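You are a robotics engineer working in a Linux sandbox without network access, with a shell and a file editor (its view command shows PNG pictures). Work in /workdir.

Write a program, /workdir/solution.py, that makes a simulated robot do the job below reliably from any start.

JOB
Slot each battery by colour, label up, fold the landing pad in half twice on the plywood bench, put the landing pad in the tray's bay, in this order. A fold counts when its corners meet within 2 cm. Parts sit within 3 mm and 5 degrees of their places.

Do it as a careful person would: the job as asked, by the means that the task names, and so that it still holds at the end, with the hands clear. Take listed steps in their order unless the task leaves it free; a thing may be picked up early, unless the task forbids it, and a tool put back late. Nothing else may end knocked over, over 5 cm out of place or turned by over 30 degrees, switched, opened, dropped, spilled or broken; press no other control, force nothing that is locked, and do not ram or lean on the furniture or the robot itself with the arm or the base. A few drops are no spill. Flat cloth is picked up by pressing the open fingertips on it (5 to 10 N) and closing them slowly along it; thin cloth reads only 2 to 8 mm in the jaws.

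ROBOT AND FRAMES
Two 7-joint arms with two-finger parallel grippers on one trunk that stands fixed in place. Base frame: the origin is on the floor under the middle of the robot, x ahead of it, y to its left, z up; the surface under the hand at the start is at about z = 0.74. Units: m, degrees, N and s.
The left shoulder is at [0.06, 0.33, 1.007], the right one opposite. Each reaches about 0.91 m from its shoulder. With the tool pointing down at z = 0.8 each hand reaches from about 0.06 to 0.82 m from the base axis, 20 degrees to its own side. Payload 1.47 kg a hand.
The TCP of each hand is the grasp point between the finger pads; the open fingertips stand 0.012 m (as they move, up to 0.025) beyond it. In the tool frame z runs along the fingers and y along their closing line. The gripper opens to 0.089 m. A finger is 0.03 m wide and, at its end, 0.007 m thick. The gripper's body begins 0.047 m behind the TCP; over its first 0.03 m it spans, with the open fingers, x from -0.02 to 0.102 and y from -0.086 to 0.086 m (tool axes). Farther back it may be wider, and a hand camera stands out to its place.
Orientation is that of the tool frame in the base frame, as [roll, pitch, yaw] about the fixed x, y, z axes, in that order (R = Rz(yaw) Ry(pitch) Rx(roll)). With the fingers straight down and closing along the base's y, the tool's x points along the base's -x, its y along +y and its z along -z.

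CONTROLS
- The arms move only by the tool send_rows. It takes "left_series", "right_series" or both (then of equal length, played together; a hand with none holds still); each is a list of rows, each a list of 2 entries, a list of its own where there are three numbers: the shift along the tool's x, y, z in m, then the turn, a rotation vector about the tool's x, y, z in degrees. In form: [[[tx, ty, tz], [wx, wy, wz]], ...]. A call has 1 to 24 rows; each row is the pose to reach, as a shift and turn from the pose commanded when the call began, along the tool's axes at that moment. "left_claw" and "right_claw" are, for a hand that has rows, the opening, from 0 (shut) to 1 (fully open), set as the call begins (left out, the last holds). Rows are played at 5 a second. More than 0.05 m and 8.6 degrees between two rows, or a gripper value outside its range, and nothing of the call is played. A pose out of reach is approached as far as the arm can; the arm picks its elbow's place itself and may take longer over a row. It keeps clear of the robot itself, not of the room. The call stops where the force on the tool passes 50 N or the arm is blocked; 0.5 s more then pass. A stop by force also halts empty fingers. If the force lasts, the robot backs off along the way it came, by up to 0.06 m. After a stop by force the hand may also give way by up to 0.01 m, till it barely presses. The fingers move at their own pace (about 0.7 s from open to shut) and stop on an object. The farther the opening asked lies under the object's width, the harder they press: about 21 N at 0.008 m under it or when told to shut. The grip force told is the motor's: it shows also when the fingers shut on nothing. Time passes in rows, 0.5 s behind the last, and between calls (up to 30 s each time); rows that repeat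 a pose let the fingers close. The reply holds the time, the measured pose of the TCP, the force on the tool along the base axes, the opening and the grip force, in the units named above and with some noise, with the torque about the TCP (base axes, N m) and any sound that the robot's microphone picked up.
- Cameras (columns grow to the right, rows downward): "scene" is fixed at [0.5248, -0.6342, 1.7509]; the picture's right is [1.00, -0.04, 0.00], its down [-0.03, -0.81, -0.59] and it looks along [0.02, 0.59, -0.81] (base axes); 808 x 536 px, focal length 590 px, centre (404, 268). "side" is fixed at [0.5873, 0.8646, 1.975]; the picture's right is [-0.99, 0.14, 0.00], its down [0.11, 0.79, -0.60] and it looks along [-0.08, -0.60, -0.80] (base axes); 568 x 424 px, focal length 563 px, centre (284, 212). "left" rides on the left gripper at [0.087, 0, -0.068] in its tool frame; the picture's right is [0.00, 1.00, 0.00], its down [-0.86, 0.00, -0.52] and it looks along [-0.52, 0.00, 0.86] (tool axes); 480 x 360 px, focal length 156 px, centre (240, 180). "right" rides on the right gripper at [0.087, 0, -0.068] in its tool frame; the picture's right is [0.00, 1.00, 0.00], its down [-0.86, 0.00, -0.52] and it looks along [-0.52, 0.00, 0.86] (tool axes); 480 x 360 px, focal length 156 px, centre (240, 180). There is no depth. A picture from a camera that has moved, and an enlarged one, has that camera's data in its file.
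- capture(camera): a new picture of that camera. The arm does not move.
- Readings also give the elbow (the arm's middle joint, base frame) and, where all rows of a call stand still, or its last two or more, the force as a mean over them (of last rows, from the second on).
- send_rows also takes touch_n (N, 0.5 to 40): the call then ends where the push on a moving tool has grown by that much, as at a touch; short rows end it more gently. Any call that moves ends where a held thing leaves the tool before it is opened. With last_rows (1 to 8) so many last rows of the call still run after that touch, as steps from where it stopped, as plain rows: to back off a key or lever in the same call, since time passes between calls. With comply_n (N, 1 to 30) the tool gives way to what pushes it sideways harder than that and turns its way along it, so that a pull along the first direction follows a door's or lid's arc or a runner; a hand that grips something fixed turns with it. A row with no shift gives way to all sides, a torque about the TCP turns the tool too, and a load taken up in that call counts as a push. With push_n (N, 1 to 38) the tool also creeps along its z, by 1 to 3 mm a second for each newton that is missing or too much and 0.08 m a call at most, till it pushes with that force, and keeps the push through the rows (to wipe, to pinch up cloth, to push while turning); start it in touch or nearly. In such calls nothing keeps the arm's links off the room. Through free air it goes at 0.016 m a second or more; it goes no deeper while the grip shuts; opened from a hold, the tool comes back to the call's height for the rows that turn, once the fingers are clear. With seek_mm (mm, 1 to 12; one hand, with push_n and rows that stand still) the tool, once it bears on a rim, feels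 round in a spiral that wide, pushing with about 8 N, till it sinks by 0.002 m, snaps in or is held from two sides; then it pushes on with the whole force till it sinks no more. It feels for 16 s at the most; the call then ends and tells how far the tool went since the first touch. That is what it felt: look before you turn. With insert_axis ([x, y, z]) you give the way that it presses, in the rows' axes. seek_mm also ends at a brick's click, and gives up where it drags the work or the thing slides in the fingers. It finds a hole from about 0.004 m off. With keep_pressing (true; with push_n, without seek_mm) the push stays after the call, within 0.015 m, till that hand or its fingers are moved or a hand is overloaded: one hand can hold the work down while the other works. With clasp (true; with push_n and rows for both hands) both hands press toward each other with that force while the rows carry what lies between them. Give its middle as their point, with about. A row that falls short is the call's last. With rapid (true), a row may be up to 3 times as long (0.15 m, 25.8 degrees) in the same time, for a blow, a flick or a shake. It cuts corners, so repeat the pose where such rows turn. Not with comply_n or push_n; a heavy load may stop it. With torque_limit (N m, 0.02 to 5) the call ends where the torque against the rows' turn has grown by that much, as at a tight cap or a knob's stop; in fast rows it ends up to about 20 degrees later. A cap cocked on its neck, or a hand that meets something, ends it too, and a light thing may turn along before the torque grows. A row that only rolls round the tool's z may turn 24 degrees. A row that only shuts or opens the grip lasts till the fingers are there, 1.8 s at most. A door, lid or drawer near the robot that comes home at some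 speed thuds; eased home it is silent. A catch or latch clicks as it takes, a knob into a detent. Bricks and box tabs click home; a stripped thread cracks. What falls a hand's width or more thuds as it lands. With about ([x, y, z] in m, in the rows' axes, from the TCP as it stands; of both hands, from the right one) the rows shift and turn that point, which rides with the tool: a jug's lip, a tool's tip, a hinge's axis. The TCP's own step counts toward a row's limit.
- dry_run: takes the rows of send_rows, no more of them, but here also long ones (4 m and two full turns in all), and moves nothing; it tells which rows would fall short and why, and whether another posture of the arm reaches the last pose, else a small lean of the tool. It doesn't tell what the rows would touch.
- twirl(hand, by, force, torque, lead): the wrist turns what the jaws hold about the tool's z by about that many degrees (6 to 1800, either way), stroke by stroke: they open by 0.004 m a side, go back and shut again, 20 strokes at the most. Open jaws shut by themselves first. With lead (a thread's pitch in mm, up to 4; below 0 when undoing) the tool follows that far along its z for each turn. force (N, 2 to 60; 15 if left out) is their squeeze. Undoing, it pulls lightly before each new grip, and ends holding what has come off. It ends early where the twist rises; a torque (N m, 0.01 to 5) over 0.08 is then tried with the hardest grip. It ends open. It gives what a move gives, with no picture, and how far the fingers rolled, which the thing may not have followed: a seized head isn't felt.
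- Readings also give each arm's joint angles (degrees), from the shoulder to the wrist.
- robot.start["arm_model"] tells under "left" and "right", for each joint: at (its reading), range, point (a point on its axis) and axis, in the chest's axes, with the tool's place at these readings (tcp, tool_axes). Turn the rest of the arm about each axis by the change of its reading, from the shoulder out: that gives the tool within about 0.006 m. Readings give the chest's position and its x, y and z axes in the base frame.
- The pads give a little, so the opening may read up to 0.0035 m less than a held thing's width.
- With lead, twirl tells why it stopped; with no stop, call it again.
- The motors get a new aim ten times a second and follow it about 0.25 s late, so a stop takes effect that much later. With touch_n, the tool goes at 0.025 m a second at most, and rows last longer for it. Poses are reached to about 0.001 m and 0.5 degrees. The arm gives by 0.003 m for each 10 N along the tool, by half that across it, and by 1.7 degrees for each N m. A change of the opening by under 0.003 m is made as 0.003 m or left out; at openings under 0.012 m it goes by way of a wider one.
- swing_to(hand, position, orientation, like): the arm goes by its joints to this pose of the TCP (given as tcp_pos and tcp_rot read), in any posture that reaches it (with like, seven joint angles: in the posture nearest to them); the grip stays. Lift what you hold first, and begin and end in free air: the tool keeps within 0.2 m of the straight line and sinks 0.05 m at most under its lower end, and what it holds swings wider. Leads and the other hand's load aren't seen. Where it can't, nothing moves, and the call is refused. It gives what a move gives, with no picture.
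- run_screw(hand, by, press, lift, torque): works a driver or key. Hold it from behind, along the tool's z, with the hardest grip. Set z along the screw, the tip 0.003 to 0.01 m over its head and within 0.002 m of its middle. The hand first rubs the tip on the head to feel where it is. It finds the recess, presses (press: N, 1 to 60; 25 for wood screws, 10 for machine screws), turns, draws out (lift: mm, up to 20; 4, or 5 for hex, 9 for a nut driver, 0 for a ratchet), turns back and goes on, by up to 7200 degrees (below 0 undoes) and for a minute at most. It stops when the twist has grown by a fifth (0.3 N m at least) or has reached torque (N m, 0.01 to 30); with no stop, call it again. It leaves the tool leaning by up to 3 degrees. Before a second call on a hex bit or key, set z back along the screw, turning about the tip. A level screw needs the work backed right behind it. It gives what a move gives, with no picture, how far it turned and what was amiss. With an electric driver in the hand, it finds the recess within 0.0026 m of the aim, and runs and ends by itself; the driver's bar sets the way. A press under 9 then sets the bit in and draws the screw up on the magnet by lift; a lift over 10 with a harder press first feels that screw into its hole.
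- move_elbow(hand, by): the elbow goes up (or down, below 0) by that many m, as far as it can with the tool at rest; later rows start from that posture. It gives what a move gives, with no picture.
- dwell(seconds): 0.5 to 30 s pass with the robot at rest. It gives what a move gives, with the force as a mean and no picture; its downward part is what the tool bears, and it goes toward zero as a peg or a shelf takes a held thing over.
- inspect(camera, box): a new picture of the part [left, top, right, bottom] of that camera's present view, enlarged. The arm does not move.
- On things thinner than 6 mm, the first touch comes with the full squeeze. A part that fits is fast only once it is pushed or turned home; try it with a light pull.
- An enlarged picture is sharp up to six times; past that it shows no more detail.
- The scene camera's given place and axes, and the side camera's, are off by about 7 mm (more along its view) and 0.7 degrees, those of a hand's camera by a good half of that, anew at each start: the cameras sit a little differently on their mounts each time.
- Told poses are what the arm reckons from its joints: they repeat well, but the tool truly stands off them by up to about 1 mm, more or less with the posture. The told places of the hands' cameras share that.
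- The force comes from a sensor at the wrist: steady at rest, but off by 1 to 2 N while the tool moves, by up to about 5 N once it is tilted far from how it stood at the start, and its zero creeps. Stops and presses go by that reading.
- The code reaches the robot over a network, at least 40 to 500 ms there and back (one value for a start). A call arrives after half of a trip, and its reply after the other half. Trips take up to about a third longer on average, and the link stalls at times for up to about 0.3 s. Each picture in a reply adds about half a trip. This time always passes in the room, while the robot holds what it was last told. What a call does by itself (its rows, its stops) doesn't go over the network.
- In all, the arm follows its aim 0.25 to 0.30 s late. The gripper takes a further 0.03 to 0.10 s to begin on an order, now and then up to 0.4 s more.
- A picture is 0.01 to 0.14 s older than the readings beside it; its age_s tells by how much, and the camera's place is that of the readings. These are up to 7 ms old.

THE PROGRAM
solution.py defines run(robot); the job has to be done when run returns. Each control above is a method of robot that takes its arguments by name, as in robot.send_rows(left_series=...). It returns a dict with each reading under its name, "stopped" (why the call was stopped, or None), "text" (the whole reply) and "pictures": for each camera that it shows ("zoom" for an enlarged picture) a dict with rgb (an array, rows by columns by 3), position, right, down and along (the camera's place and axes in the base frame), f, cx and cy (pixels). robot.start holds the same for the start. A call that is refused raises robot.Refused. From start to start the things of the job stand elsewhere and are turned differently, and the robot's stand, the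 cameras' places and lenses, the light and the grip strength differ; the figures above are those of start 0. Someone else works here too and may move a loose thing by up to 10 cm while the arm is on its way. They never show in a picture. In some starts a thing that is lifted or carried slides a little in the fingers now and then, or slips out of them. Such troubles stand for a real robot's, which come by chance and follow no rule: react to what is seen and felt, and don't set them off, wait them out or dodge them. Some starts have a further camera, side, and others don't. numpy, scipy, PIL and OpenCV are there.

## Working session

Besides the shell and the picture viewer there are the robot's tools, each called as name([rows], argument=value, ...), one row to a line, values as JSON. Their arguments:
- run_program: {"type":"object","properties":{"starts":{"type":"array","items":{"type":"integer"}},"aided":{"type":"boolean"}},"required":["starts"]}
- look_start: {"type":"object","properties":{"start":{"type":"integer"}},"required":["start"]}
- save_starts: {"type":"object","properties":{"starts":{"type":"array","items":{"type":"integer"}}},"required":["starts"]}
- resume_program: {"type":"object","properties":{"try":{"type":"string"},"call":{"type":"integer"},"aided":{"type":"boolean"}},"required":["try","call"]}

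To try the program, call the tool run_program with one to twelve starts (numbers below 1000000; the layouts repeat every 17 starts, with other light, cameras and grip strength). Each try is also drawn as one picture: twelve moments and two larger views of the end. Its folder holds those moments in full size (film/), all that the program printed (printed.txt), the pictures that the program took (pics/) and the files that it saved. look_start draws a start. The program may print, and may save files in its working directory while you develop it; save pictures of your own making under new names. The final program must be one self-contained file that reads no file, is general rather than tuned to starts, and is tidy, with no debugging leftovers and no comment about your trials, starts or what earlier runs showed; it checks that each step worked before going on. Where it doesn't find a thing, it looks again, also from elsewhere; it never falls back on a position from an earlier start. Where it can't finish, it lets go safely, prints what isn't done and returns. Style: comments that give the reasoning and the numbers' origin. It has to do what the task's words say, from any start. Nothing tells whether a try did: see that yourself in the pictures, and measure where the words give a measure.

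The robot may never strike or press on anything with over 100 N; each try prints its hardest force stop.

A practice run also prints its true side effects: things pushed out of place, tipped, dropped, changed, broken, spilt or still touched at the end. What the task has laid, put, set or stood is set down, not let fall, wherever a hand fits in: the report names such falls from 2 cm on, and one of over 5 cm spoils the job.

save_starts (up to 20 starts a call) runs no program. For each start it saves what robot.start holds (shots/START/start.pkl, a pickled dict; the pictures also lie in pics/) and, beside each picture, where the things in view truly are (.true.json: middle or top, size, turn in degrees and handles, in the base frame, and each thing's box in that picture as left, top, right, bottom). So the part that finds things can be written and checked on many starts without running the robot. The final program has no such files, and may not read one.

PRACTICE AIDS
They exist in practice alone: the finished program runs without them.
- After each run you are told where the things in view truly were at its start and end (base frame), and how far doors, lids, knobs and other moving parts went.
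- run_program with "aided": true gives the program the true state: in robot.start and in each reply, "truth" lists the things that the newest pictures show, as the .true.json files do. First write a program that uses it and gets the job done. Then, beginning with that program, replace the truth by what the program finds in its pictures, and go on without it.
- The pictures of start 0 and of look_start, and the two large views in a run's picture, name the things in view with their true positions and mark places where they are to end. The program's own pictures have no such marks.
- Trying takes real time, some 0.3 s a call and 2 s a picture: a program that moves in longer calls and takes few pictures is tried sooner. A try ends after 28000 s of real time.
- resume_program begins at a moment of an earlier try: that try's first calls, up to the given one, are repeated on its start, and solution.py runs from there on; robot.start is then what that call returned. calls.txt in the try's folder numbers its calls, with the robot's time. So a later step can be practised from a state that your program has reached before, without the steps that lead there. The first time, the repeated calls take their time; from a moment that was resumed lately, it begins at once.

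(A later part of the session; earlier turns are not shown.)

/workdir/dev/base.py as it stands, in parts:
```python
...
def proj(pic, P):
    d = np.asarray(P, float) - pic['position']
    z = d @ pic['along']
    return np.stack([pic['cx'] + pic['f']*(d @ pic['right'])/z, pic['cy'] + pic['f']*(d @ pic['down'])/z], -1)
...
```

View /tmp/a.png

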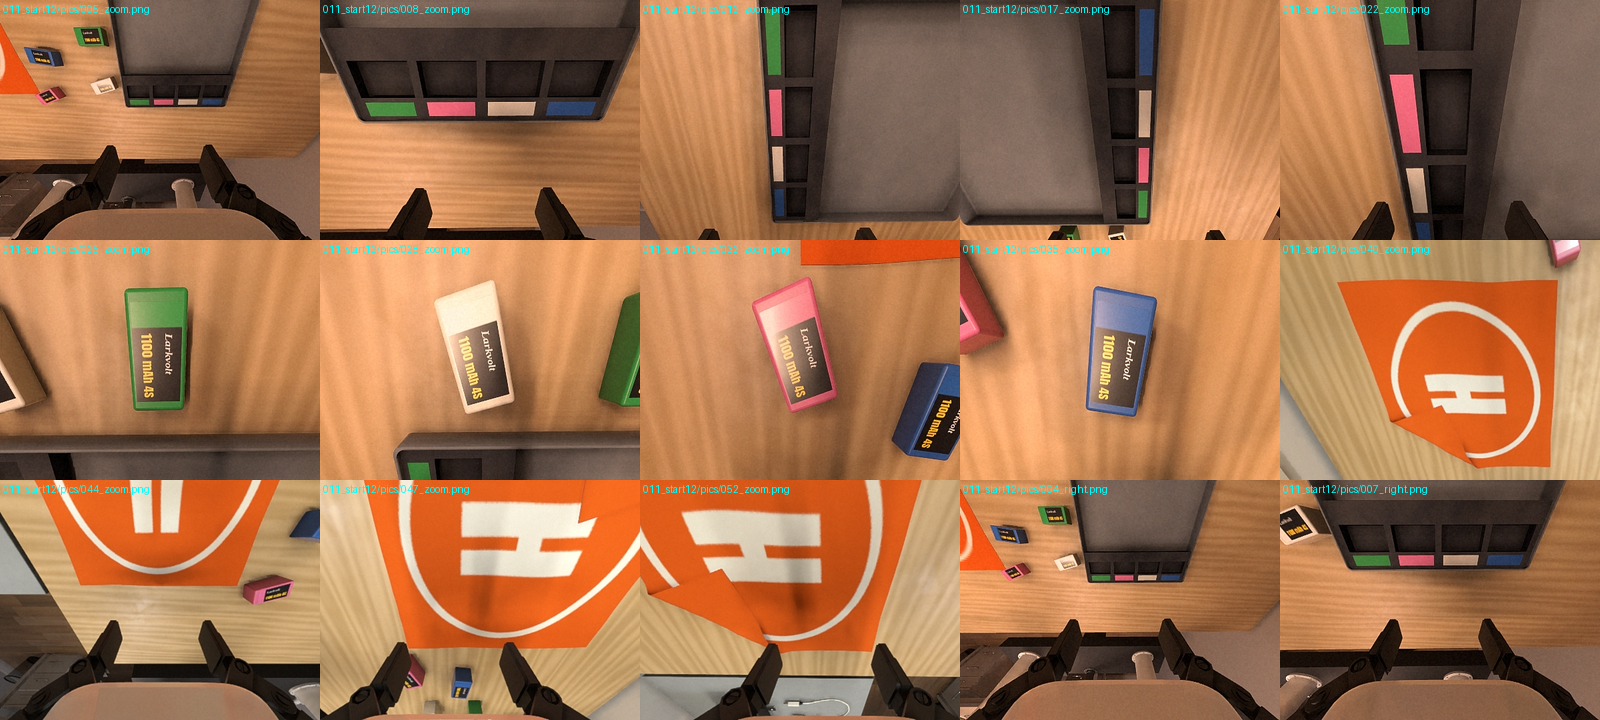

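```bash
cd /workdir; cat > dev/util.py <<'EOF'
import pickle, glob, numpy as np, cv2
np.set_printoptions(precision=4, suppress=True, linewidth=200)
def load(pat='011'):
    return {int(f.split('start')[1].split('/')[0]): pickle.load(open(f,'rb')) for f in sorted(glob.glob(f'/workdir/runs/{pat}_start*/data.pkl'))}
def truth(D, name):
    for T in [D['start']['truth']]+[d['truth'] for d in D['data']]:
        for t in T:
            if t['name']==name: return t
def grid(ims, cols, out='/tmp/a.png', w=None):
    ims=[np.dstack([i]*3) if i.ndim==2 else i for i in ims]
    ims=[np.clip(i,0,255).astype(np.uint8) for i in ims]
    if w: ims=[cv2.resize(i,(w,int(i.shape[0]*w/i.shape[1])),interpolation=cv2.INTER_AREA) for i in ims]
    h=max(i.shape[0] for i in ims); w=max(i.shape[1] for i in ims)
    M=np.zeros((h*((len(ims)+cols-1)//cols), w*cols,3),np.uint8)
    for k,i in enumerate(ims): M[k//cols*h:k//cols*h+i.shape[0], k%cols*w:k%cols*w+i.shape[1]]=i
    cv2.imwrite(out, M[...,::-1])
EOF
cat > /tmp/t.py <<'EOF'
exec(open('/workdir/dev/base.py').read()); exec(open('/workdir/dev/util.py').read())
DD=load()
def samp(pic,P,r=2):
    u=proj(pic,P).round().astype(int)
    if not(r<=u[0]<480-r and r<=u[1]<360-r): return np.full(3,np.nan)
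    return np.median(pic['rgb'][u[1]-r:u[1]+r+1,u[0]-r:u[0]+r+1].reshape(-1,3),0)
def lc(c): return np.round(np.log((c[[0,2]]+4)/(c[1]+4)),2)
for s,D in DD.items():
    bay=np.array(truth(D,"tray's bay")['top'])
    d=D['data'][1]; p=d['zoom']
    print(s,'strips',[ (samp(p,bay+[-0.21,y,0.018],4).astype(int).tolist()) for y in (0.113,0.038,-0.038,-0.113)],'wood',samp(p,bay+[-0.27,0.1,0],10),'foam',samp(p,bay+[-0.145,0,0.018]),'bay',samp(p,bay+[-0.12,0,0]))
    print('   wood lc',[lc(np.median(d['wide']['rgb'][:200].reshape(-1,3),0)).tolist() for d in D['data'][5:9]], [lc(samp(d['wide'],bay+[-0.27,0.05,0],5)).tolist() for d in D['data'][:3]])
    o=[]
    for d in D['data'][5:9]:
        t=truth(D,d['tag']+' flight pack'); a=np.radians(t['yaw']); e=np.array([np.cos(a),np.sin(a),0]); c=np.array(t['centre'])+[0,0,0.0165]
        o.append((d['tag'],samp(d['zoom'],c-0.024*e,5).astype(int).tolist(),samp(d['zoom'],c+0.015*e,3).astype(int).tolist()))
    print('   ',o)
    d=D['data'][9]; C=np.array(truth(D,'landing pad')['own_corners']); m=(C[0]+C[2])/2
    print('    orange',samp(d['zoom'],0.85*C[1]+0.15*m,3),'wood',samp(d['zoom'],1.1*C[1]-0.1*m+[-.02,0.03,0],3))
grid([D['data'][k]['zoom']['rgb'] for k in (1,6,9) for D in DD.values()],6,w=266)
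EOF
python3 /tmp/t.py
```

```text
1 strips [[68, 154, 82], [203, 103, 136], [161, 150, 137], [38, 68, 116]] wood [198. 164. 126.] foam [53. 50. 49.] bay [92. 89. 85.]
   wood lc [[0.2, -0.34], [0.2, -0.32], [0.2, -0.31], [0.22, -0.32]] [[0.22, -0.36], [0.18, -0.28], [0.18, -0.27]]
    [('green', [98, 179, 107], [84, 79, 74]), ('white', [237, 237, 237], [84, 79, 74]), ('pink', [242, 231, 238], [66, 61, 58]), ('blue', [100, 144, 220], [103, 97, 91])]
    orange [229. 104.  40.] wood [222. 193. 148.]
12 strips [[75, 142, 66], [236, 101, 118], [193, 152, 126], [46, 66, 102]] wood [229. 159. 108.] foam [60. 48. 42.] bay [101.  80.  70.]
   wood lc [[0.38, -0.48], [0.38, -0.45], [0.4, -0.46], [0.39, -0.46]] [[0.37, -0.42], [0.36, -0.38], [0.36, -0.38]]
    [('green', [112, 150, 84], [78, 61, 50]), ('white', [255, 240, 207], [101, 78, 64]), ('pink', [254, 153, 149], [100, 78, 65]), ('blue', [121, 130, 164], [104, 81, 68])]
    orange [195.  78.  21.] wood [211. 178. 138.]
16 strips [[62, 146, 76], [191, 97, 125], [148, 141, 126], [35, 63, 106]] wood [184. 155. 115.] foam [49. 47. 48.] bay [84. 84. 80.]
   wood lc [[0.17, -0.35], [0.17, -0.36], [0.18, -0.34], [0.18, -0.35]] [[0.21, -0.38], [0.18, -0.3], [0.16, -0.3]]
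    [('green', [177, 215, 168], [58, 55, 52]), ('white', [210, 205, 189], [108, 104, 96]), ('pink', [234, 146, 171], [116, 112, 104]), ('blue', [78, 110, 167], [67, 65, 60])]
    orange [205.  82.  23.] wood [191. 157. 114.]
3 strips [[67, 155, 86], [200, 105, 140], [146, 140, 131], [37, 64, 112]] wood [193. 165. 129.] foam [52. 51. 54.] bay [88. 89. 91.]
   wood lc [[0.17, -0.32], [0.17, -0.31], [0.23, -0.29], [0.21, -0.32]] [[0.18, -0.32], [0.16, -0.26], [0.15, -0.23]]
    [('green', [134, 195, 142], [89, 86, 84]), ('white', [247, 245, 240], [85, 83, 81]), ('pink', [255, 216, 237], [99, 94, 93]), ('blue', [119, 150, 212], [85, 81, 80])]
    orange [228. 102.  35.] wood [211. 185. 145.]
5 strips [[68, 145, 71], [212, 100, 122], [171, 151, 127], [39, 63, 100]] wood [203. 157. 109.] foam [52. 47. 44.] bay [99. 90. 82.]
   wood lc [[0.27, -0.43], [0.27, -0.43], [0.29, -0.4], [0.32, -0.43]] [[0.29, -0.43], [0.25, -0.36], [0.25, -0.37]]
    [('green', [116, 163, 101], [72, 62, 55]), ('white', [255, 240, 210], [97, 84, 75]), ('pink', [233, 114, 134], [149, 130, 114]), ('blue', [127, 138, 172], [69, 59, 52])]
    orange [222.  89.  23.] wood [203. 165. 115.]
7 strips [[63, 144, 70], [202, 99, 123], [156, 146, 124], [35, 61, 98]] wood [195. 158. 111.] foam [49. 45. 43.] bay [89. 86. 78.]
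   wood lc [[0.22, -0.43], [0.22, -0.41], [0.23, -0.39], [0.23, -0.41]] [[0.23, -0.41], [0.2, -0.34], [0.2, -0.36]]
    [('green', [111, 171, 99], [80, 66, 56]), ('white', [239, 223, 193], [102, 81, 67]), ('pink', [237, 141, 157], [237, 208, 130]), ('blue', [117, 131, 153], [79, 71, 60])]
    orange [242.  93.  23.] wood [228. 182. 125.]
```

View /tmp/a.png

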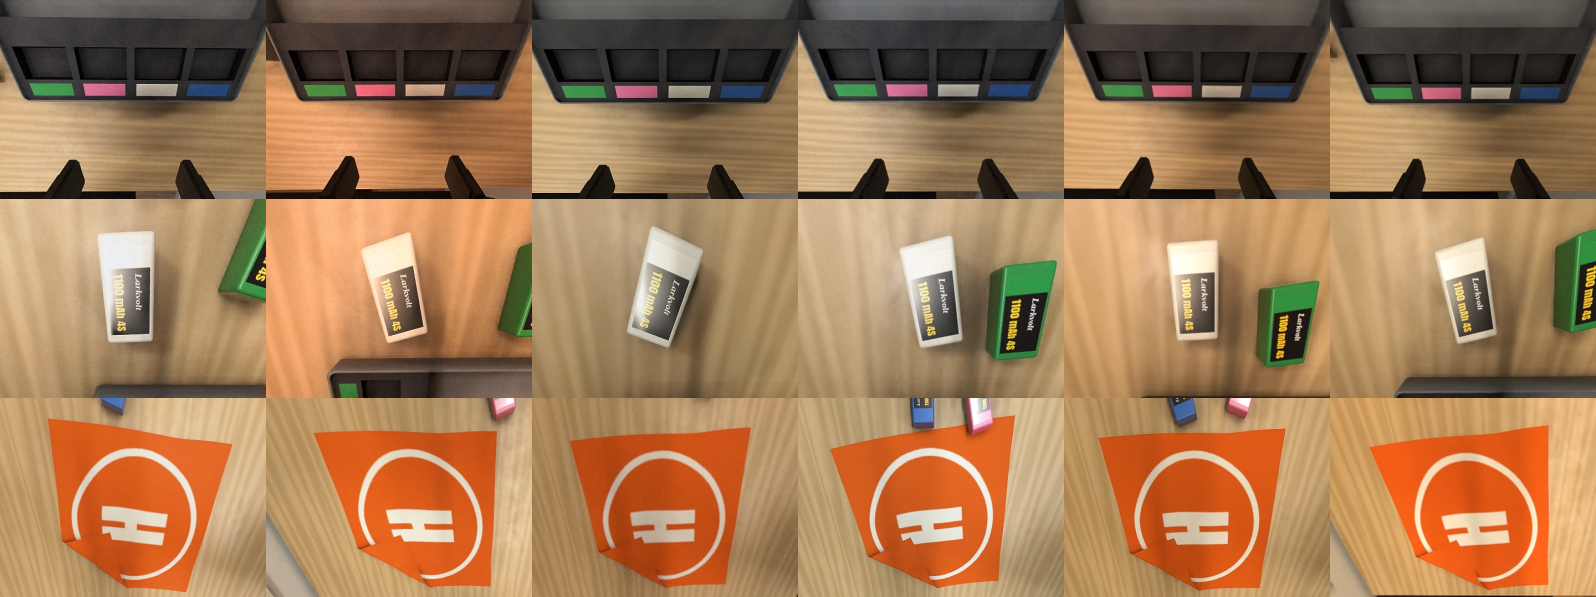

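```bash
cd /workdir; cat > /tmp/t.py <<'EOF'
exec(open('/workdir/dev/base.py').read()); exec(open('/workdir/dev/util.py').read())
from scipy.optimize import least_squares
DD=load()
def cam(pic, e):
    R=np.stack([pic['right'],pic['down'],pic['along']],1)
    return pic['position']+R@e[:3], R@Rot.from_rotvec(e[3:]).as_matrix()
def pj(pic,e,P):
    p,R=cam(pic,e); d=(P-p)@R
    return np.stack([pic['cx']+pic['f']*d[...,0]/d[...,2], pic['cy']+pic['f']*d[...,1]/d[...,2]],-1)
def top(pic,e,c,hx,hy,res):
    X,Y=np.meshgrid(np.arange(-hx,hx+res/2,res),np.arange(-hy,hy+res/2,res))
    P=np.stack([c[0]+X,c[1]+Y,0*X+c[2]],-1)
    u=(pj(pic,e,P)-0.5).astype(np.float32)
    return cv2.remap(pic['rgb'],u[...,0],u[...,1],cv2.INTER_LINEAR), P
E={}
for s,D in DD.items():
    bay=np.array(truth(D,"tray's bay")['top']); c=bay+[-0.21,0,0.018]
    views=[d['zoom'] for d in D['data'][1:5]]
    obs=[]
    for vi,p in enumerate(views):
        im,P=top(p,np.zeros(6),c,0.03,0.17,0.0004)
        V=cv2.GaussianBlur(im.max(2).astype(np.float32),(0,0),1.2)
        for k,y in enumerate((0.113,0.038,-0.038,-0.113)):
            # find the strip
            iy=int((y+0.17)/0.0004)
            row=V[iy-30:iy+30].mean(0); 
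            dark=np.percentile(row,20)
            conv=np.convolve(row,np.r_[-np.ones(8),np.ones(40)*0.4,-np.ones(8)],'same'); conv[:30]=conv[-30:]=-1e9; ix=conv.argmax()
            lev=(V[iy-30:iy+30,ix-8:ix+8].mean()+52)/2
            n,L,st,cen=cv2.connectedComponentsWithStats((V>lev).astype(np.uint8))
            l=L[iy,ix]
            if l==0: continue
            pts=P[L==l]; ext=pts.max(0)-pts.min(0)
            u=pj(p,np.zeros(6),pts)
            if u.min()<3 or u[:,1].max()>357 or not(0.055<ext[1]<0.07) or ext[0]>0.025: continue
            obs.append((vi,k,pj(p,np.zeros(6),pts.mean(0)),ext))
    for d in D['data'][5:9]: pass
    def res(x):
        r=[]
        for vi,k,u,_ in obs:
            P=np.array([c[0]+x[6],c[1]+x[7],c[2]])+(1.5-k)*x[9]*np.array([-np.sin(x[8]),np.cos(x[8]),0])
            p=views[vi]; r+=list((pj(p,x[:6],P)-u)*((P-p['position'])@p['along'])/p['f']/0.0004)
        return np.r_[r,x[:3]/0.004,x[3:6]/0.007]
    f=least_squares(res,np.r_[np.zeros(9),0.0755],x_scale=0.001)
    print(s,len(obs),'e',f.x[:3]*1000,np.degrees(f.x[3:6]),'tray',f.x[6:8]*1000,np.degrees(f.x[8]),'pitch',f.x[9],'rms',np.std(f.fun[:-6])*0.4, 'dz',(np.stack([views[0][k] for k in('right','down','along')],1)@f.x[:3])[2]*1000)
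    E[s]=f.x[:6]
pickle.dump(E,open('/tmp/E.pkl','wb'))
ims=[];acc={}
for s,D in DD.items():
    bay=np.array(truth(D,"tray's bay")['top'])
    for vi in (1,4):
        acc.setdefault(vi,[]).append(top(D['data'][vi]['zoom'],E[s],bay+[-0.18,0.075,0.018],0.06,0.09,0.0002)[0].astype(float))
    for d in D['data'][5:9]:
        t=[t for t in d['truth'] if t['name'].startswith(d['tag'])][0]
        c=np.array(t['centre']); c[2]=0.773
        im=top(d['zoom'],E[s],c,0.09,0.09,0.0002)[0]
        M=cv2.getRotationMatrix2D((450,450),t['yaw']+90,1)
        acc.setdefault('b',[]).append(cv2.warpAffine(im,M,(901,901))[:,300:601].astype(float))
A=[255*(np.mean(acc[k],0)/255)**(0.6 if k!='b' else 1) for k in acc]
cv2.imwrite('/tmp/a.png',np.hstack(A)[...,::-1])
pickle.dump(A,open('/tmp/A.pkl','wb'))
EOF
python3 /tmp/t.py
```

```text
1 12 e [ 3.5661 -4.4797  9.6213] [-0.2571  0.207  -0.1176] tray [1.7008 0.7622] -0.07138252717408249 pitch 0.07451551417389182 rms 0.10508255897231177 dz -10.534576512813723
12 14 e [ 0.4479 -3.1887  3.1871] [ 0.0027 -0.0271  0.3376] tray [ 1.2496 -0.4507] -0.09473183984004527 pitch 0.07438526675402245 rms 0.15313741130318212 dz -4.372066981535482
16 12 e [ 3.9412 -7.494   9.1272] [-0.6265 -0.1994 -0.0754] tray [ 2.6782 -0.0117] 0.04054096076920912 pitch 0.07510713879125978 rms 0.2999451512573 dz -11.690353280941949
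3 14 e [ 0.3679 -3.1756  4.9528] [-0.1926 -0.1532 -0.3473] tray [ 4.052  -0.6185] 0.23875475856280004 pitch 0.07470949527202898 rms 0.2423215720665316 dz -5.88029453644584
5 14 e [ 3.065  -3.5418  0.2852] [ 0.1885 -0.383  -0.1977] tray [ 2.1401 -0.4936] -0.2323133016802782 pitch 0.07471172231594157 rms 0.31612788538692244 dz -2.0720642057451464
7 14 e [-2.7316 -4.0549 -0.7389] [-0.0708 -0.1172 -0.2602] tray [ 2.9459 -0.2018] 0.3356251121273941 pitch 0.07453992212690073 rms 0.2455319740115927 dz -1.4566249769559867[ WARN:0@3.911] global loadsave.cpp:1063 imwrite_ Unsupported depth image for selected encoder is fallbacked to CV_8U.
```

View /tmp/a.png

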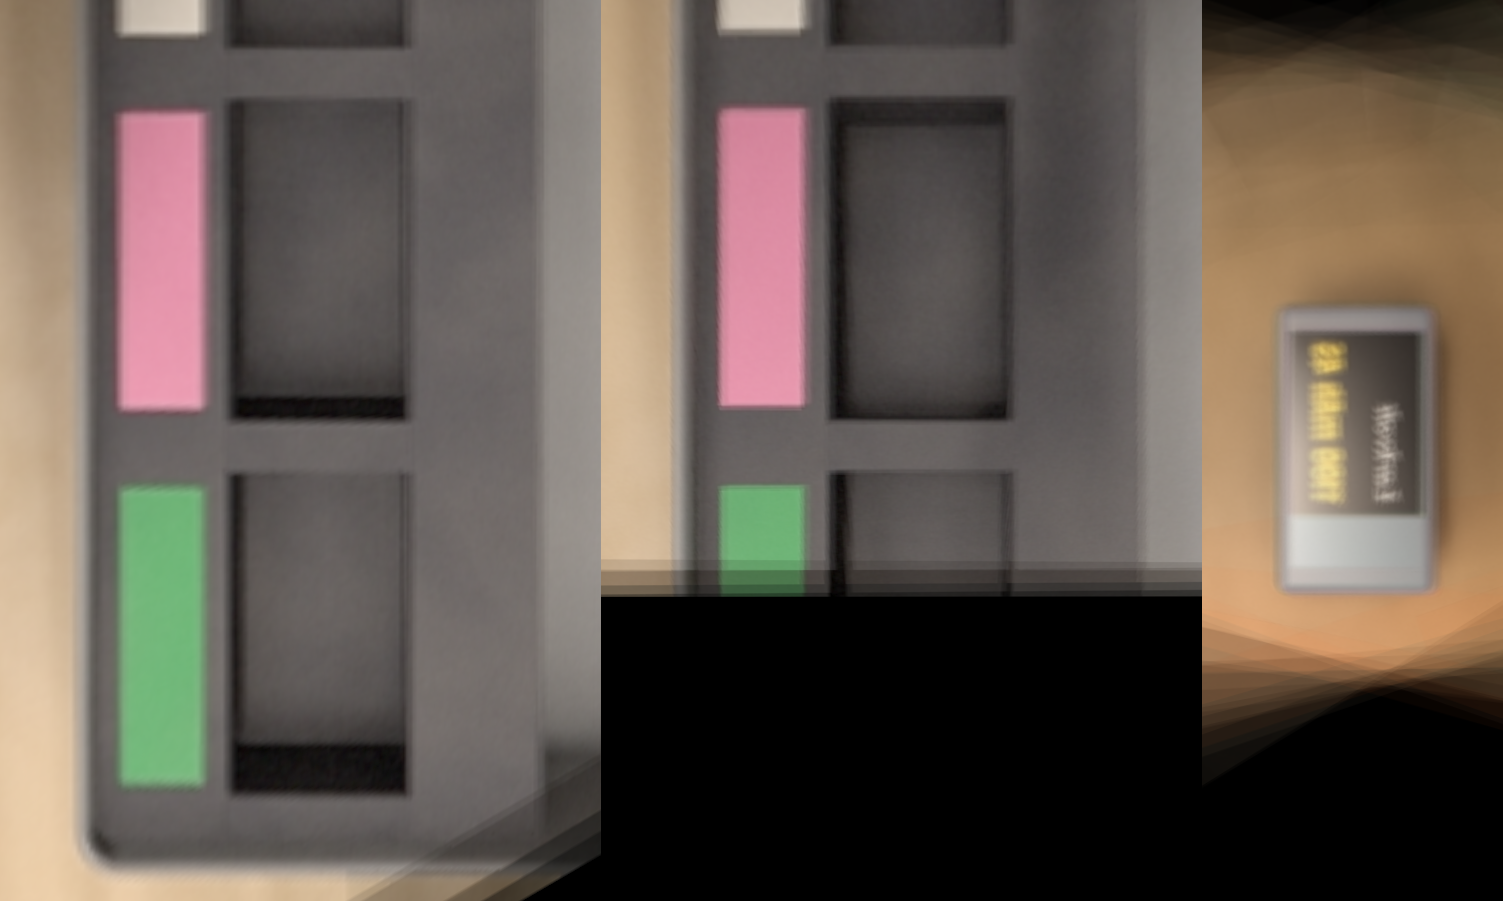

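```bash
cd /workdir; ls; ls dev runs shots | head -80; cat dev/base.py; cat dev/util.py; cat dev/e7.py
```

```text
dev
pics
runs
shots
solution.py
start0
dev:
base.py
e1.py
e2.py
e3.py
e4.py
e5.py
e6.py
e7.py
mont.py
util.py

runs:
002_start2
003_start14
004_start14
005_start14
006_start14
007_start14
008_start14
009_start14
010_start14
011_start1
011_start12
011_start16
011_start3
011_start5
011_start7

shots:
0
1
10
11
12
13
14
15
16
2
3
4
5
6
7
8
9
import numpy as np, cv2, time, pickle
from scipy.spatial.transform import Rotation as Rot

def down(yaw=0.0, lean=0.0):
    """tool down; yaw 0: tool x = -base x. lean>0: fingers point away along heading"""
    return Rot.from_euler('z', yaw, degrees=True) * Rot.from_euler('y', -lean, degrees=True) * Rot.from_euler('xyz', [180, 0, 180], degrees=True)

class R:
    def __init__(s, robot):
        s.r = robot; s.last = robot.start
    def pose(s, h):
        return np.array(s.last[h+'_tcp_pos']), Rot.from_euler('xyz', s.last[h+'_tcp_rot'], degrees=True)
    def rows(s, h, p, r, n):
        p0, r0 = s.pose(h)
        d = r0.inv().apply(np.array(p)-p0); w = (r0.inv()*r).as_rotvec(degrees=True)
        return [[list(map(float,d*k/n)), list(map(float,w*k/n))] for k in range(1, n+1)]
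    def move(s, h, p, r=None, claw=None, step=0.045, n=None, **kw):
        while True:
            p0, r0 = s.pose(h)
            rr = r0 if r is None else r
            nn = n or max(1, int(np.ceil(max(np.linalg.norm(np.array(p)-p0)/step, np.degrees((r0.inv()*rr).magnitude())/8))))
            rows = s.rows(h, p, rr, nn)
            a = {h+'_series': rows[:24]}
            if claw is not None: a[h+'_claw'] = claw
            s.last = s.r.send_rows(**a, **kw)
            if nn <= 24 or s.last['stopped']: break
        return s.last
    def show(s, h, tag=''):
        l = s.last
        print(tag, 't', l['time_s'], h, l[h+'_tcp_pos'], l[h+'_tcp_rot'], 'F', l[h+'_ft_force'], 'w', l[h+'_grip_width'], l[h+'_finger_force'], 'stop', l['stopped'], list(l.get('pictures',{})))
def proj(pic, P):
    d = np.asarray(P, float) - pic['position']
    z = d @ pic['along']
    return np.stack([pic['cx'] + pic['f']*(d @ pic['right'])/z, pic['cy'] + pic['f']*(d @ pic['down'])/z], -1)
def thing(rep, name):
    for t in rep['truth'] if isinstance(rep['truth'], list) else rep['truth']['things']:
        if t['name'] == name: return t

def both(r, tl=None, tr=None, n=None, step=0.045, claw=None, **kw):
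    """tl/tr: list of (p, rot) waypoints, one per row"""
    a = {}
    for h, t in (('left', tl), ('right', tr)):
        if t is None: continue
        p0, r0 = r.pose(h)
        a[h+'_series'] = [[list(map(float, r0.inv().apply(np.array(p)-p0))), list(map(float, (r0.inv()*q).as_rotvec(degrees=True)))] for p, q in t]
        if claw is not None: a[h+'_claw'] = claw
    r.last = r.r.send_rows(**a, **kw)
    return r.last
def line(r, h, p, q, n):
    p0, r0 = r.pose(h); w = (r0.inv()*q).as_rotvec()
    return [(p0+(np.array(p)-p0)*k/n, r0*Rot.from_rotvec(w*k/n)) for k in range(1, n+1)]
def go2(r, pl, ql, pr, qr, step=0.045, **kw):
    n = 1
    for h, p, q in (('left', pl, ql), ('right', pr, qr)):
        p0, r0 = r.pose(h)
        n = max(n, int(np.ceil(max(np.linalg.norm(np.array(p)-p0)/step, np.degrees((r0.inv()*q).magnitude())/8))))
    n = min(n, 24)
    return both(r, line(r, 'left', pl, ql, n), line(r, 'right', pr, qr, n), **kw)
STILL = [[0,0,0],[0,0,0]]
def zoom(robot, cam, P, half):
    sc = robot.start['pictures'].get(cam) if 'pictures' in robot.start else None
    if sc is None:
        if cam not in CAMS: CAMS[cam] = robot.capture(camera=cam)['pictures'][cam]
        sc = CAMS[cam]
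    H, W = sc['rgb'].shape[:2]
    u = proj(sc, P); hw = half*sc['f']/((np.array(P)-sc['position'])@sc['along'])
    hh = hw*H/W
    cx = np.clip(u[0], hw, W-hw); cy = np.clip(u[1], hh, H-hh)
    z = robot.inspect(camera=cam, box=[int(cx-hw), int(cy-hh), int(cx+hw), int(cy+hh)])
    return z
CAMS = {}
def padinfo(z, tag=''):
    t = thing(z, 'landing pad')
    if t is None: print(tag, 'no pad'); return
    print(tag, 'own', t.get('own_corners'), 'open', t.get('lies_open'), 'top', t.get('top_z'), {k:v for k,v in t.items() if k not in ('name','own_corners','lies_open','top_z','corners')})
    return t

class Kin:
    def __init__(s, start, h):
        m = start['arm_model'][h]
        s.at = np.radians(m['at']); s.rng = np.radians(m['range'])
        s.pt = np.array(m['point']); s.ax = np.array(m['axis']); s.ax /= np.linalg.norm(s.ax,axis=1)[:,None]
        s.tcp = np.array(m['tcp']); s.T = np.array(m['tool_axes']).T
        s.c = np.array(start['chest position']); s.C = np.array(start['chest axes']).T
    def fk(s, q):
        Rm = s.C.copy(); t = s.c.copy(); P=[]; A=[]
        for i in range(7):
            P.append(Rm@s.pt[i]+t); A.append(Rm@s.ax[i])
            Ri = Rot.from_rotvec(s.ax[i]*(q[i]-s.at[i])).as_matrix()
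            t = t + Rm@(s.pt[i]-Ri@s.pt[i]); Rm = Rm@Ri
        return Rm@s.tcp+t, Rm@s.T, np.array(P), np.array(A)
    def ik(s, p, rot, q0, fix=2):
        q = np.radians(q0).astype(float); Rt = rot.as_matrix()
        for it in range(200):
            x, Rm, P, A = s.fk(q)
            e = np.r_[p-x, 0.3*Rot.from_matrix(Rt@Rm.T).as_rotvec()]
            if np.linalg.norm(e) < 2e-4: break
            J = np.c_[np.cross(A, x-P), 0.3*A].T
            if fix is not None: J[:,fix] = 0
            dq = J.T@np.linalg.solve(J@J.T+1e-3*np.eye(6), e)
            q += dq*min(1, 0.3/np.abs(dq).max())
            q[6] = (q[6]+np.pi)%(2*np.pi)-np.pi
            q[:6] = np.clip(q[:6], s.rng[:6,0], s.rng[:6,1])
        return np.degrees(q), np.linalg.norm(e)

UP = np.array([0,0,1.])
def swing(r, kin, h, p, q):
    jq, e = kin[h].ik(np.array(p), q, [30,10,0,110,0,70,0])
    r.last = r.r.swing_to(hand=h, position=[float(v) for v in p], orientation=[float(v) for v in q.as_euler('xyz', degrees=True)], like=[float(v) for v in jq])
    print('swing', h, jq.round(0), '->', r.last[h+'_joint angles'], r.last['time_s'], r.last['stopped'])
def joints(r): print('   q', r.last['left_joint angles'], r.last['right_joint angles'], r.last['stopped'])
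def path2(r, pts, ql, qr, off, step=0.03, **kw):
    """pts: polyline of the midpoint; off: left - mid"""
    for p in pts:
        go2(r, p+off, ql, p-off, qr, step=step, **kw)

def track(r, pts, off, ql, qr, step=0.025, **kw):
    """both hands along a polyline of their midpoint"""
    pts = np.array([(r.pose('left')[0]+r.pose('right')[0])/2]+list(pts))
    s = np.r_[0, np.cumsum(np.linalg.norm(np.diff(pts,axis=0),axis=1))]
    n = int(np.ceil(s[-1]/step)); u = np.linspace(0, s[-1], n+1)[1:]
    P = np.stack([np.interp(u, s, pts[:,k]) for k in range(3)],1)
    for i in range(0, n, 24):
        both(r, [(p+off,ql) for p in P[i:i+24]], [(p-off,qr) for p in P[i:i+24]], **kw)
def track1(r, h, pts, q, step=0.025, **kw):
    pts = np.array([r.pose(h)[0]]+list(pts))
    s = np.r_[0, np.cumsum(np.linalg.norm(np.diff(pts,axis=0),axis=1))]
    n = int(np.ceil(s[-1]/step)); u = np.linspace(0, s[-1], n+1)[1:]
    P = np.stack([np.interp(u, s, pts[:,k]) for k in range(3)],1)
    for i in range(0, n, 24):
        t = [(p,q) for p in P[i:i+24]]
        both(r, t if h=='left' else None, t if h=='right' else None, **kw)
def pinch(r, hands, c0=0.3, f=7):
    for c in (c0, c0, c0*2/3, c0/3, 0.0):
        a = {}
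        for h in hands: a[h+'_series'] = [STILL]*2; a[h+'_claw'] = c
        r.last = r.r.send_rows(push_n=f, **a)
    for h in hands: r.show(h, 'pinch')
def own(r, tag=''):
    t = padinfo(r.last, tag)
    return np.array(t['own_corners'])

def pinch2(r, c, f=7, steps=4):
    for k in [0]+list(range(steps+1)):
        a = {}
        for h in c: a[h+'_series'] = [STILL]*2; a[h+'_claw'] = c[h]*(1-k/steps)
        r.last = r.r.send_rows(push_n=f, **a)
        print('   ', [(r.last[h+'_grip_width'], r.last[h+'_finger_force'], r.last[h+'_tcp_pos'][2], r.last[h+'_ft_force'][2]) for h in c])

def shot(r, h, pts, tag):
    z = r.r.capture(camera=h); pic = z['pictures'][h]
    u = proj(pic, pts); lo = u.min(0); hi = u.max(0); c = (lo+hi)/2
    hw = max((hi-lo)[0]/2, (hi-lo)[1]/2*4/3, 40); hw = min(hw, 240); hh = hw*.75
    c = np.clip(c, [hw,hh], [480-hw,360-hh])
    zz = r.r.inspect(camera=h, box=[int(c[0]-hw), int(c[1]-hh), int(c[0]+hw), int(c[1]+hh)])
    DATA.append(dict(tag=tag, hand=h, wide=pic, zoom=zz['pictures']['zoom'], pose=(r.last[h+'_tcp_pos'], r.last[h+'_tcp_rot']), truth=z['truth'], rep={k:v for k,v in zz.items() if k not in ('pictures','truth')}, last={k:v for k,v in r.last.items() if k not in ('pictures','truth')}))
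DATA = []
def campose(c, yaw, lean=0):
    q = down(yaw, lean)
    return np.array(c)-q.apply([0.087,0,-0.068]), q
def box(c, hx, hy):
    return np.array([[c[0]+a*hx, c[1]+b*hy, c[2]] for a in (-1,1) for b in (-1,1)])
import pickle, glob, numpy as np, cv2
np.set_printoptions(precision=4, suppress=True, linewidth=200)
def load(pat='011'):
    return {int(f.split('start')[1].split('/')[0]): pickle.load(open(f,'rb')) for f in sorted(glob.glob(f'/workdir/runs/{pat}_start*/data.pkl'))}
def truth(D, name):
    for T in [D['start']['truth']]+[d['truth'] for d in D['data']]:
        for t in T:
            if t['name']==name: return t
def grid(ims, cols, out='/tmp/a.png', w=None):
    ims=[np.dstack([i]*3) if i.ndim==2 else i for i in ims]
    ims=[np.clip(i,0,255).astype(np.uint8) for i in ims]
    if w: ims=[cv2.resize(i,(w,int(i.shape[0]*w/i.shape[1])),interpolation=cv2.INTER_AREA) for i in ims]
    h=max(i.shape[0] for i in ims); w=max(i.shape[1] for i in ims)
    M=np.zeros((h*((len(ims)+cols-1)//cols), w*cols,3),np.uint8)
    for k,i in enumerate(ims): M[k//cols*h:k//cols*h+i.shape[0], k%cols*w:k%cols*w+i.shape[1]]=i
    cv2.imwrite(out, M[...,::-1])
def run(robot):
    r = R(robot); kin = {h: Kin(robot.start, h) for h in ('left','right')}
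    bay = np.array(thing(robot.start, "tray's bay")['top']); pad = thing(robot.start, 'landing pad')
    s = bay+[-0.195,0,0.018]
    swing(r, kin, 'left', [0.36,0.40,1.05], down(90))
    swing(r, kin, 'right', [0.58,-0.2,1.02], down(-180))
    shot(r, 'right', box([0.6,-0.2,0.76],0.15,0.35), 'over')
    for yaw, dx, dy, H in ((-180,0.02,0,0.19),(-90,0,0.06,0.27),(-270,0,-0.06,0.27),(-90,0.02,0.06,0.13)):
        p,q = campose(s+[dx,dy,H], yaw)
        if yaw==-270: r.move('right', p, down(-180))
        if H<0.15: r.move('right', p+[0,0,0.1], down(-180))
        r.move('right', p, q); r.show('right'); joints(r)
        shot(r, 'right', box(s+[0.015,0 if H>0.15 else 0.04,0],0.045,0.16 if H>0.15 else 0.08), 'strips')
    for col in ('green','white','pink','blue'):
        b = thing(robot.start, col+' flight pack'); c = np.array(b['centre'])+[0,0,0.0165]
        p,q = campose(c+[0,0,0.14], -90)
        r.move('right', p, q); r.show('right')
        shot(r, 'right', box(c,0.06,0.055), col)
    r.move('right', [0.40,-0.3,1.0], down(-90))
    c = np.array(pad['centre'])
    p,q = campose([min(c[0],0.6), c[1]-0.08, 1.14], 90); r.move('left', p, q); r.show('left'); joints(r)
    shot(r, 'left', box(c,0.2,0.2), 'pad')
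    for yaw, H in ((180,0.2),(270,0.16),(90,0.16)):
        p,q = campose([min(c[0]-0.03,0.66), c[1], 0.74+H], yaw)
        if yaw==90: r.move('left', p, down(180))
        r.move('left', p, q); r.show('left'); joints(r)
        shot(r, 'left', box(c,0.1,0.1), 'H')
    pickle.dump(dict(start={k:v for k,v in robot.start.items()}, data=DATA), open('data.pkl','wb'))
```

View /workdir/start0/pics/000_scene.png

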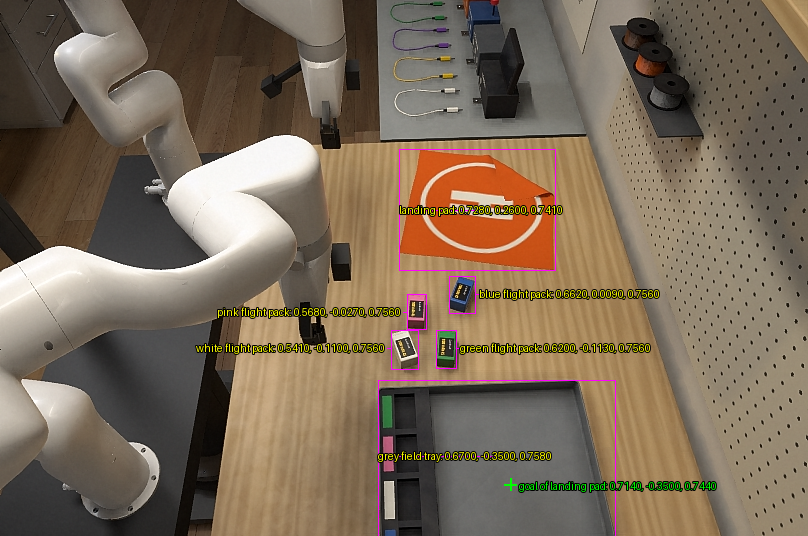

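```bash
cd /workdir; cat > /tmp/t.py <<'E'
import sys; sys.path.insert(0,'dev')
from util import *
A=load()
D=A[3]
for t in D['start']['truth']: print(t)
print(D['data'][1]['rep']['text'])
grid([d['zoom']['rgb'] for d in D['data'][:9]],3)
E
python /tmp/t.py; ls runs/011_start3; cat runs/011_start3/*.txt | tail -30
```

```text
{'name': 'green flight pack', 'centre': [0.614, -0.195, 0.756], 'size': [0.062, 0.034, 0.033], 'yaw': -85.0, 'tilt': 0, 'foot_top_z': [0.74, 0.773]}
{'name': 'pink flight pack', 'centre': [0.533, -0.056, 0.757], 'size': [0.062, 0.034, 0.033], 'yaw': -74.0, 'tilt': 1, 'foot_top_z': [0.74, 0.774]}
{'name': 'white flight pack', 'centre': [0.551, -0.185, 0.756], 'size': [0.062, 0.034, 0.033], 'yaw': -79.0, 'tilt': 0, 'foot_top_z': [0.74, 0.773]}
{'name': 'blue flight pack', 'centre': [0.621, -0.062, 0.756], 'size': [0.062, 0.034, 0.033], 'yaw': -89.0, 'tilt': 0, 'foot_top_z': [0.74, 0.773]}
{'name': 'landing pad', 'centre': [0.607, 0.132, 0.741], 'corners': [[0.43, 0.278, 0.741], [0.464, -0.048, 0.741], [0.796, -0.003, 0.741], [0.77, 0.201, 0.742]], 'top_z': 0.752, 'own_corners': [[0.43, 0.278, 0.741], [0.464, -0.048, 0.741], [0.796, -0.003, 0.741], [0.66, 0.16, 0.741]], 'lies_open': 0.89}
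{'name': 'plywood bench', 'top': [0.625, -0.325, 0.74], 'size': [1.41, 0.8], 'yaw': -90.0}
{'name': "tray's bay", 'top': [0.714, -0.45, 0.744], 'size': [0.302, 0.264], 'yaw': -90.0}
1.38 times; it has an f, cx and cy of its own
calls.txt
data.pkl
film
film.png
pics
printed.txt
solution.py
37 42.0 s inspect
38 45.1 s send_rows
39 45.1 s capture
40 45.3 s inspect
41 48.4 s send_rows
42 51.5 s send_rows
43 51.5 s capture
44 51.7 s inspect
swing left [ -13.  -34.    0.  134.   -0.   80. -103.] -> [-11.1, -33.8, -1.7, 133.8, -0.8, 79.9, -102.4] 2.0 None
swing right [14. 11.  0. 94. -0. 74. 14.] -> [15.9, 11.4, -2.2, 94.1, 0.6, 74.5, 13.6] 5.8 None
 t 8.1 right [0.4525, -0.4499, 0.8853] [179.8, 0.0, 0.2] F [-0.2, 0.2, -0.2] w 0.0888 0.1 stop None []
   q [-11.0, -33.8, -1.6, 133.8, -0.9, 79.9, -102.4] [0.1, -5.0, -16.9, 136.8, -2.2, 48.0, -15.5] None
 t 11.4 right [0.5183, -0.4773, 0.9636] [-180.0, 0.2, 89.8] F [0.1, 0.1, 0.1] w 0.0888 0.1 stop None []
   q [-11.0, -33.8, -1.6, 133.8, -0.9, 79.9, -102.4] [0.4, 2.6, -18.5, 114.6, 0.7, 62.9, -108.2] None
 t 17.7 right [0.519, -0.4235, 0.9642] [180.0, 0.1, -89.8] F [-0.1, 0.2, 0.0] w 0.0888 0.0 stop None []
   q [-11.0, -33.8, -1.6, 133.8, -0.9, 79.9, -102.4] [3.4, 0.0, -15.0, 117.4, 0.1, 62.6, 78.2] None
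 t 24.0 right [0.539, -0.4769, 0.8245] [179.9, 0.1, 90.0] F [-0.2, 0.4, 0.0] w 0.0888 0.0 stop None []
   q [-11.0, -33.8, -1.6, 133.8, -0.9, 79.9, -102.4] [-13.3, 17.1, -3.9, 120.5, 1.6, 42.3, -108.2] None
 t 26.7 right [0.6149, -0.2837, 0.8449] [179.8, 0.1, 89.8] F [0.1, -0.1, 0.0] w 0.0888 0.0 stop None []
 t 28.8 right [0.5514, -0.2701, 0.8446] [-179.7, -0.4, 90.3] F [0.0, 0.0, -0.3] w 0.0888 0.0 stop None []
 t 31.1 right [0.5333, -0.1449, 0.8444] [179.7, 0.0, 89.8] F [-0.2, 0.0, -0.1] w 0.0888 0.1 stop None []
 t 33.2 right [0.6206, -0.1478, 0.846] [-180.0, 0.0, 90.0] F [0.0, 0.1, -0.3] w 0.0888 0.1 stop None []
 t 38.5 left [0.6015, 0.1394, 1.0716] [179.9, 0.1, -90.0] F [0.2, 0.1, 0.2] w 0.0888 0.0 stop None []
   q [5.8, 21.4, 18.3, 73.0, -6.7, 86.8, -66.7] [6.4, -26.1, -1.0, 136.4, -0.5, 69.7, -84.3] None
 t 41.8 left [0.4897, 0.132, 0.8721] [-179.8, -0.2, 0.0] F [0.4, 0.0, -0.1] w 0.0888 0.0 stop None []
   q [12.7, 7.7, 12.4, 124.5, -2.5, 47.9, 26.7] [6.4, -26.1, -1.1, 136.4, -0.5, 69.7, -84.4] None
 t 45.1 left [0.5771, 0.0446, 0.8323] [-179.7, 0.2, 90.4] F [0.2, 0.6, -0.2] w 0.0888 0.1 stop None []
   q [28.6, 31.5, 0.2, 96.6, 0.3, 52.0, 119.0] [6.4, -26.1, -1.0, 136.4, -0.5, 69.7, -84.3] None
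 t 51.5 left [0.5776, 0.219, 0.8318] [-180.0, 0.1, -90.0] F [-0.2, -0.4, 0.3] w 0.0888 0.0 stop None []
   q [-13.6, 23.5, 27.7, 112.9, -14.7, 47.1, -67.7] [6.4, -26.1, -1.1, 136.4, -0.5, 69.7, -84.3] None
```

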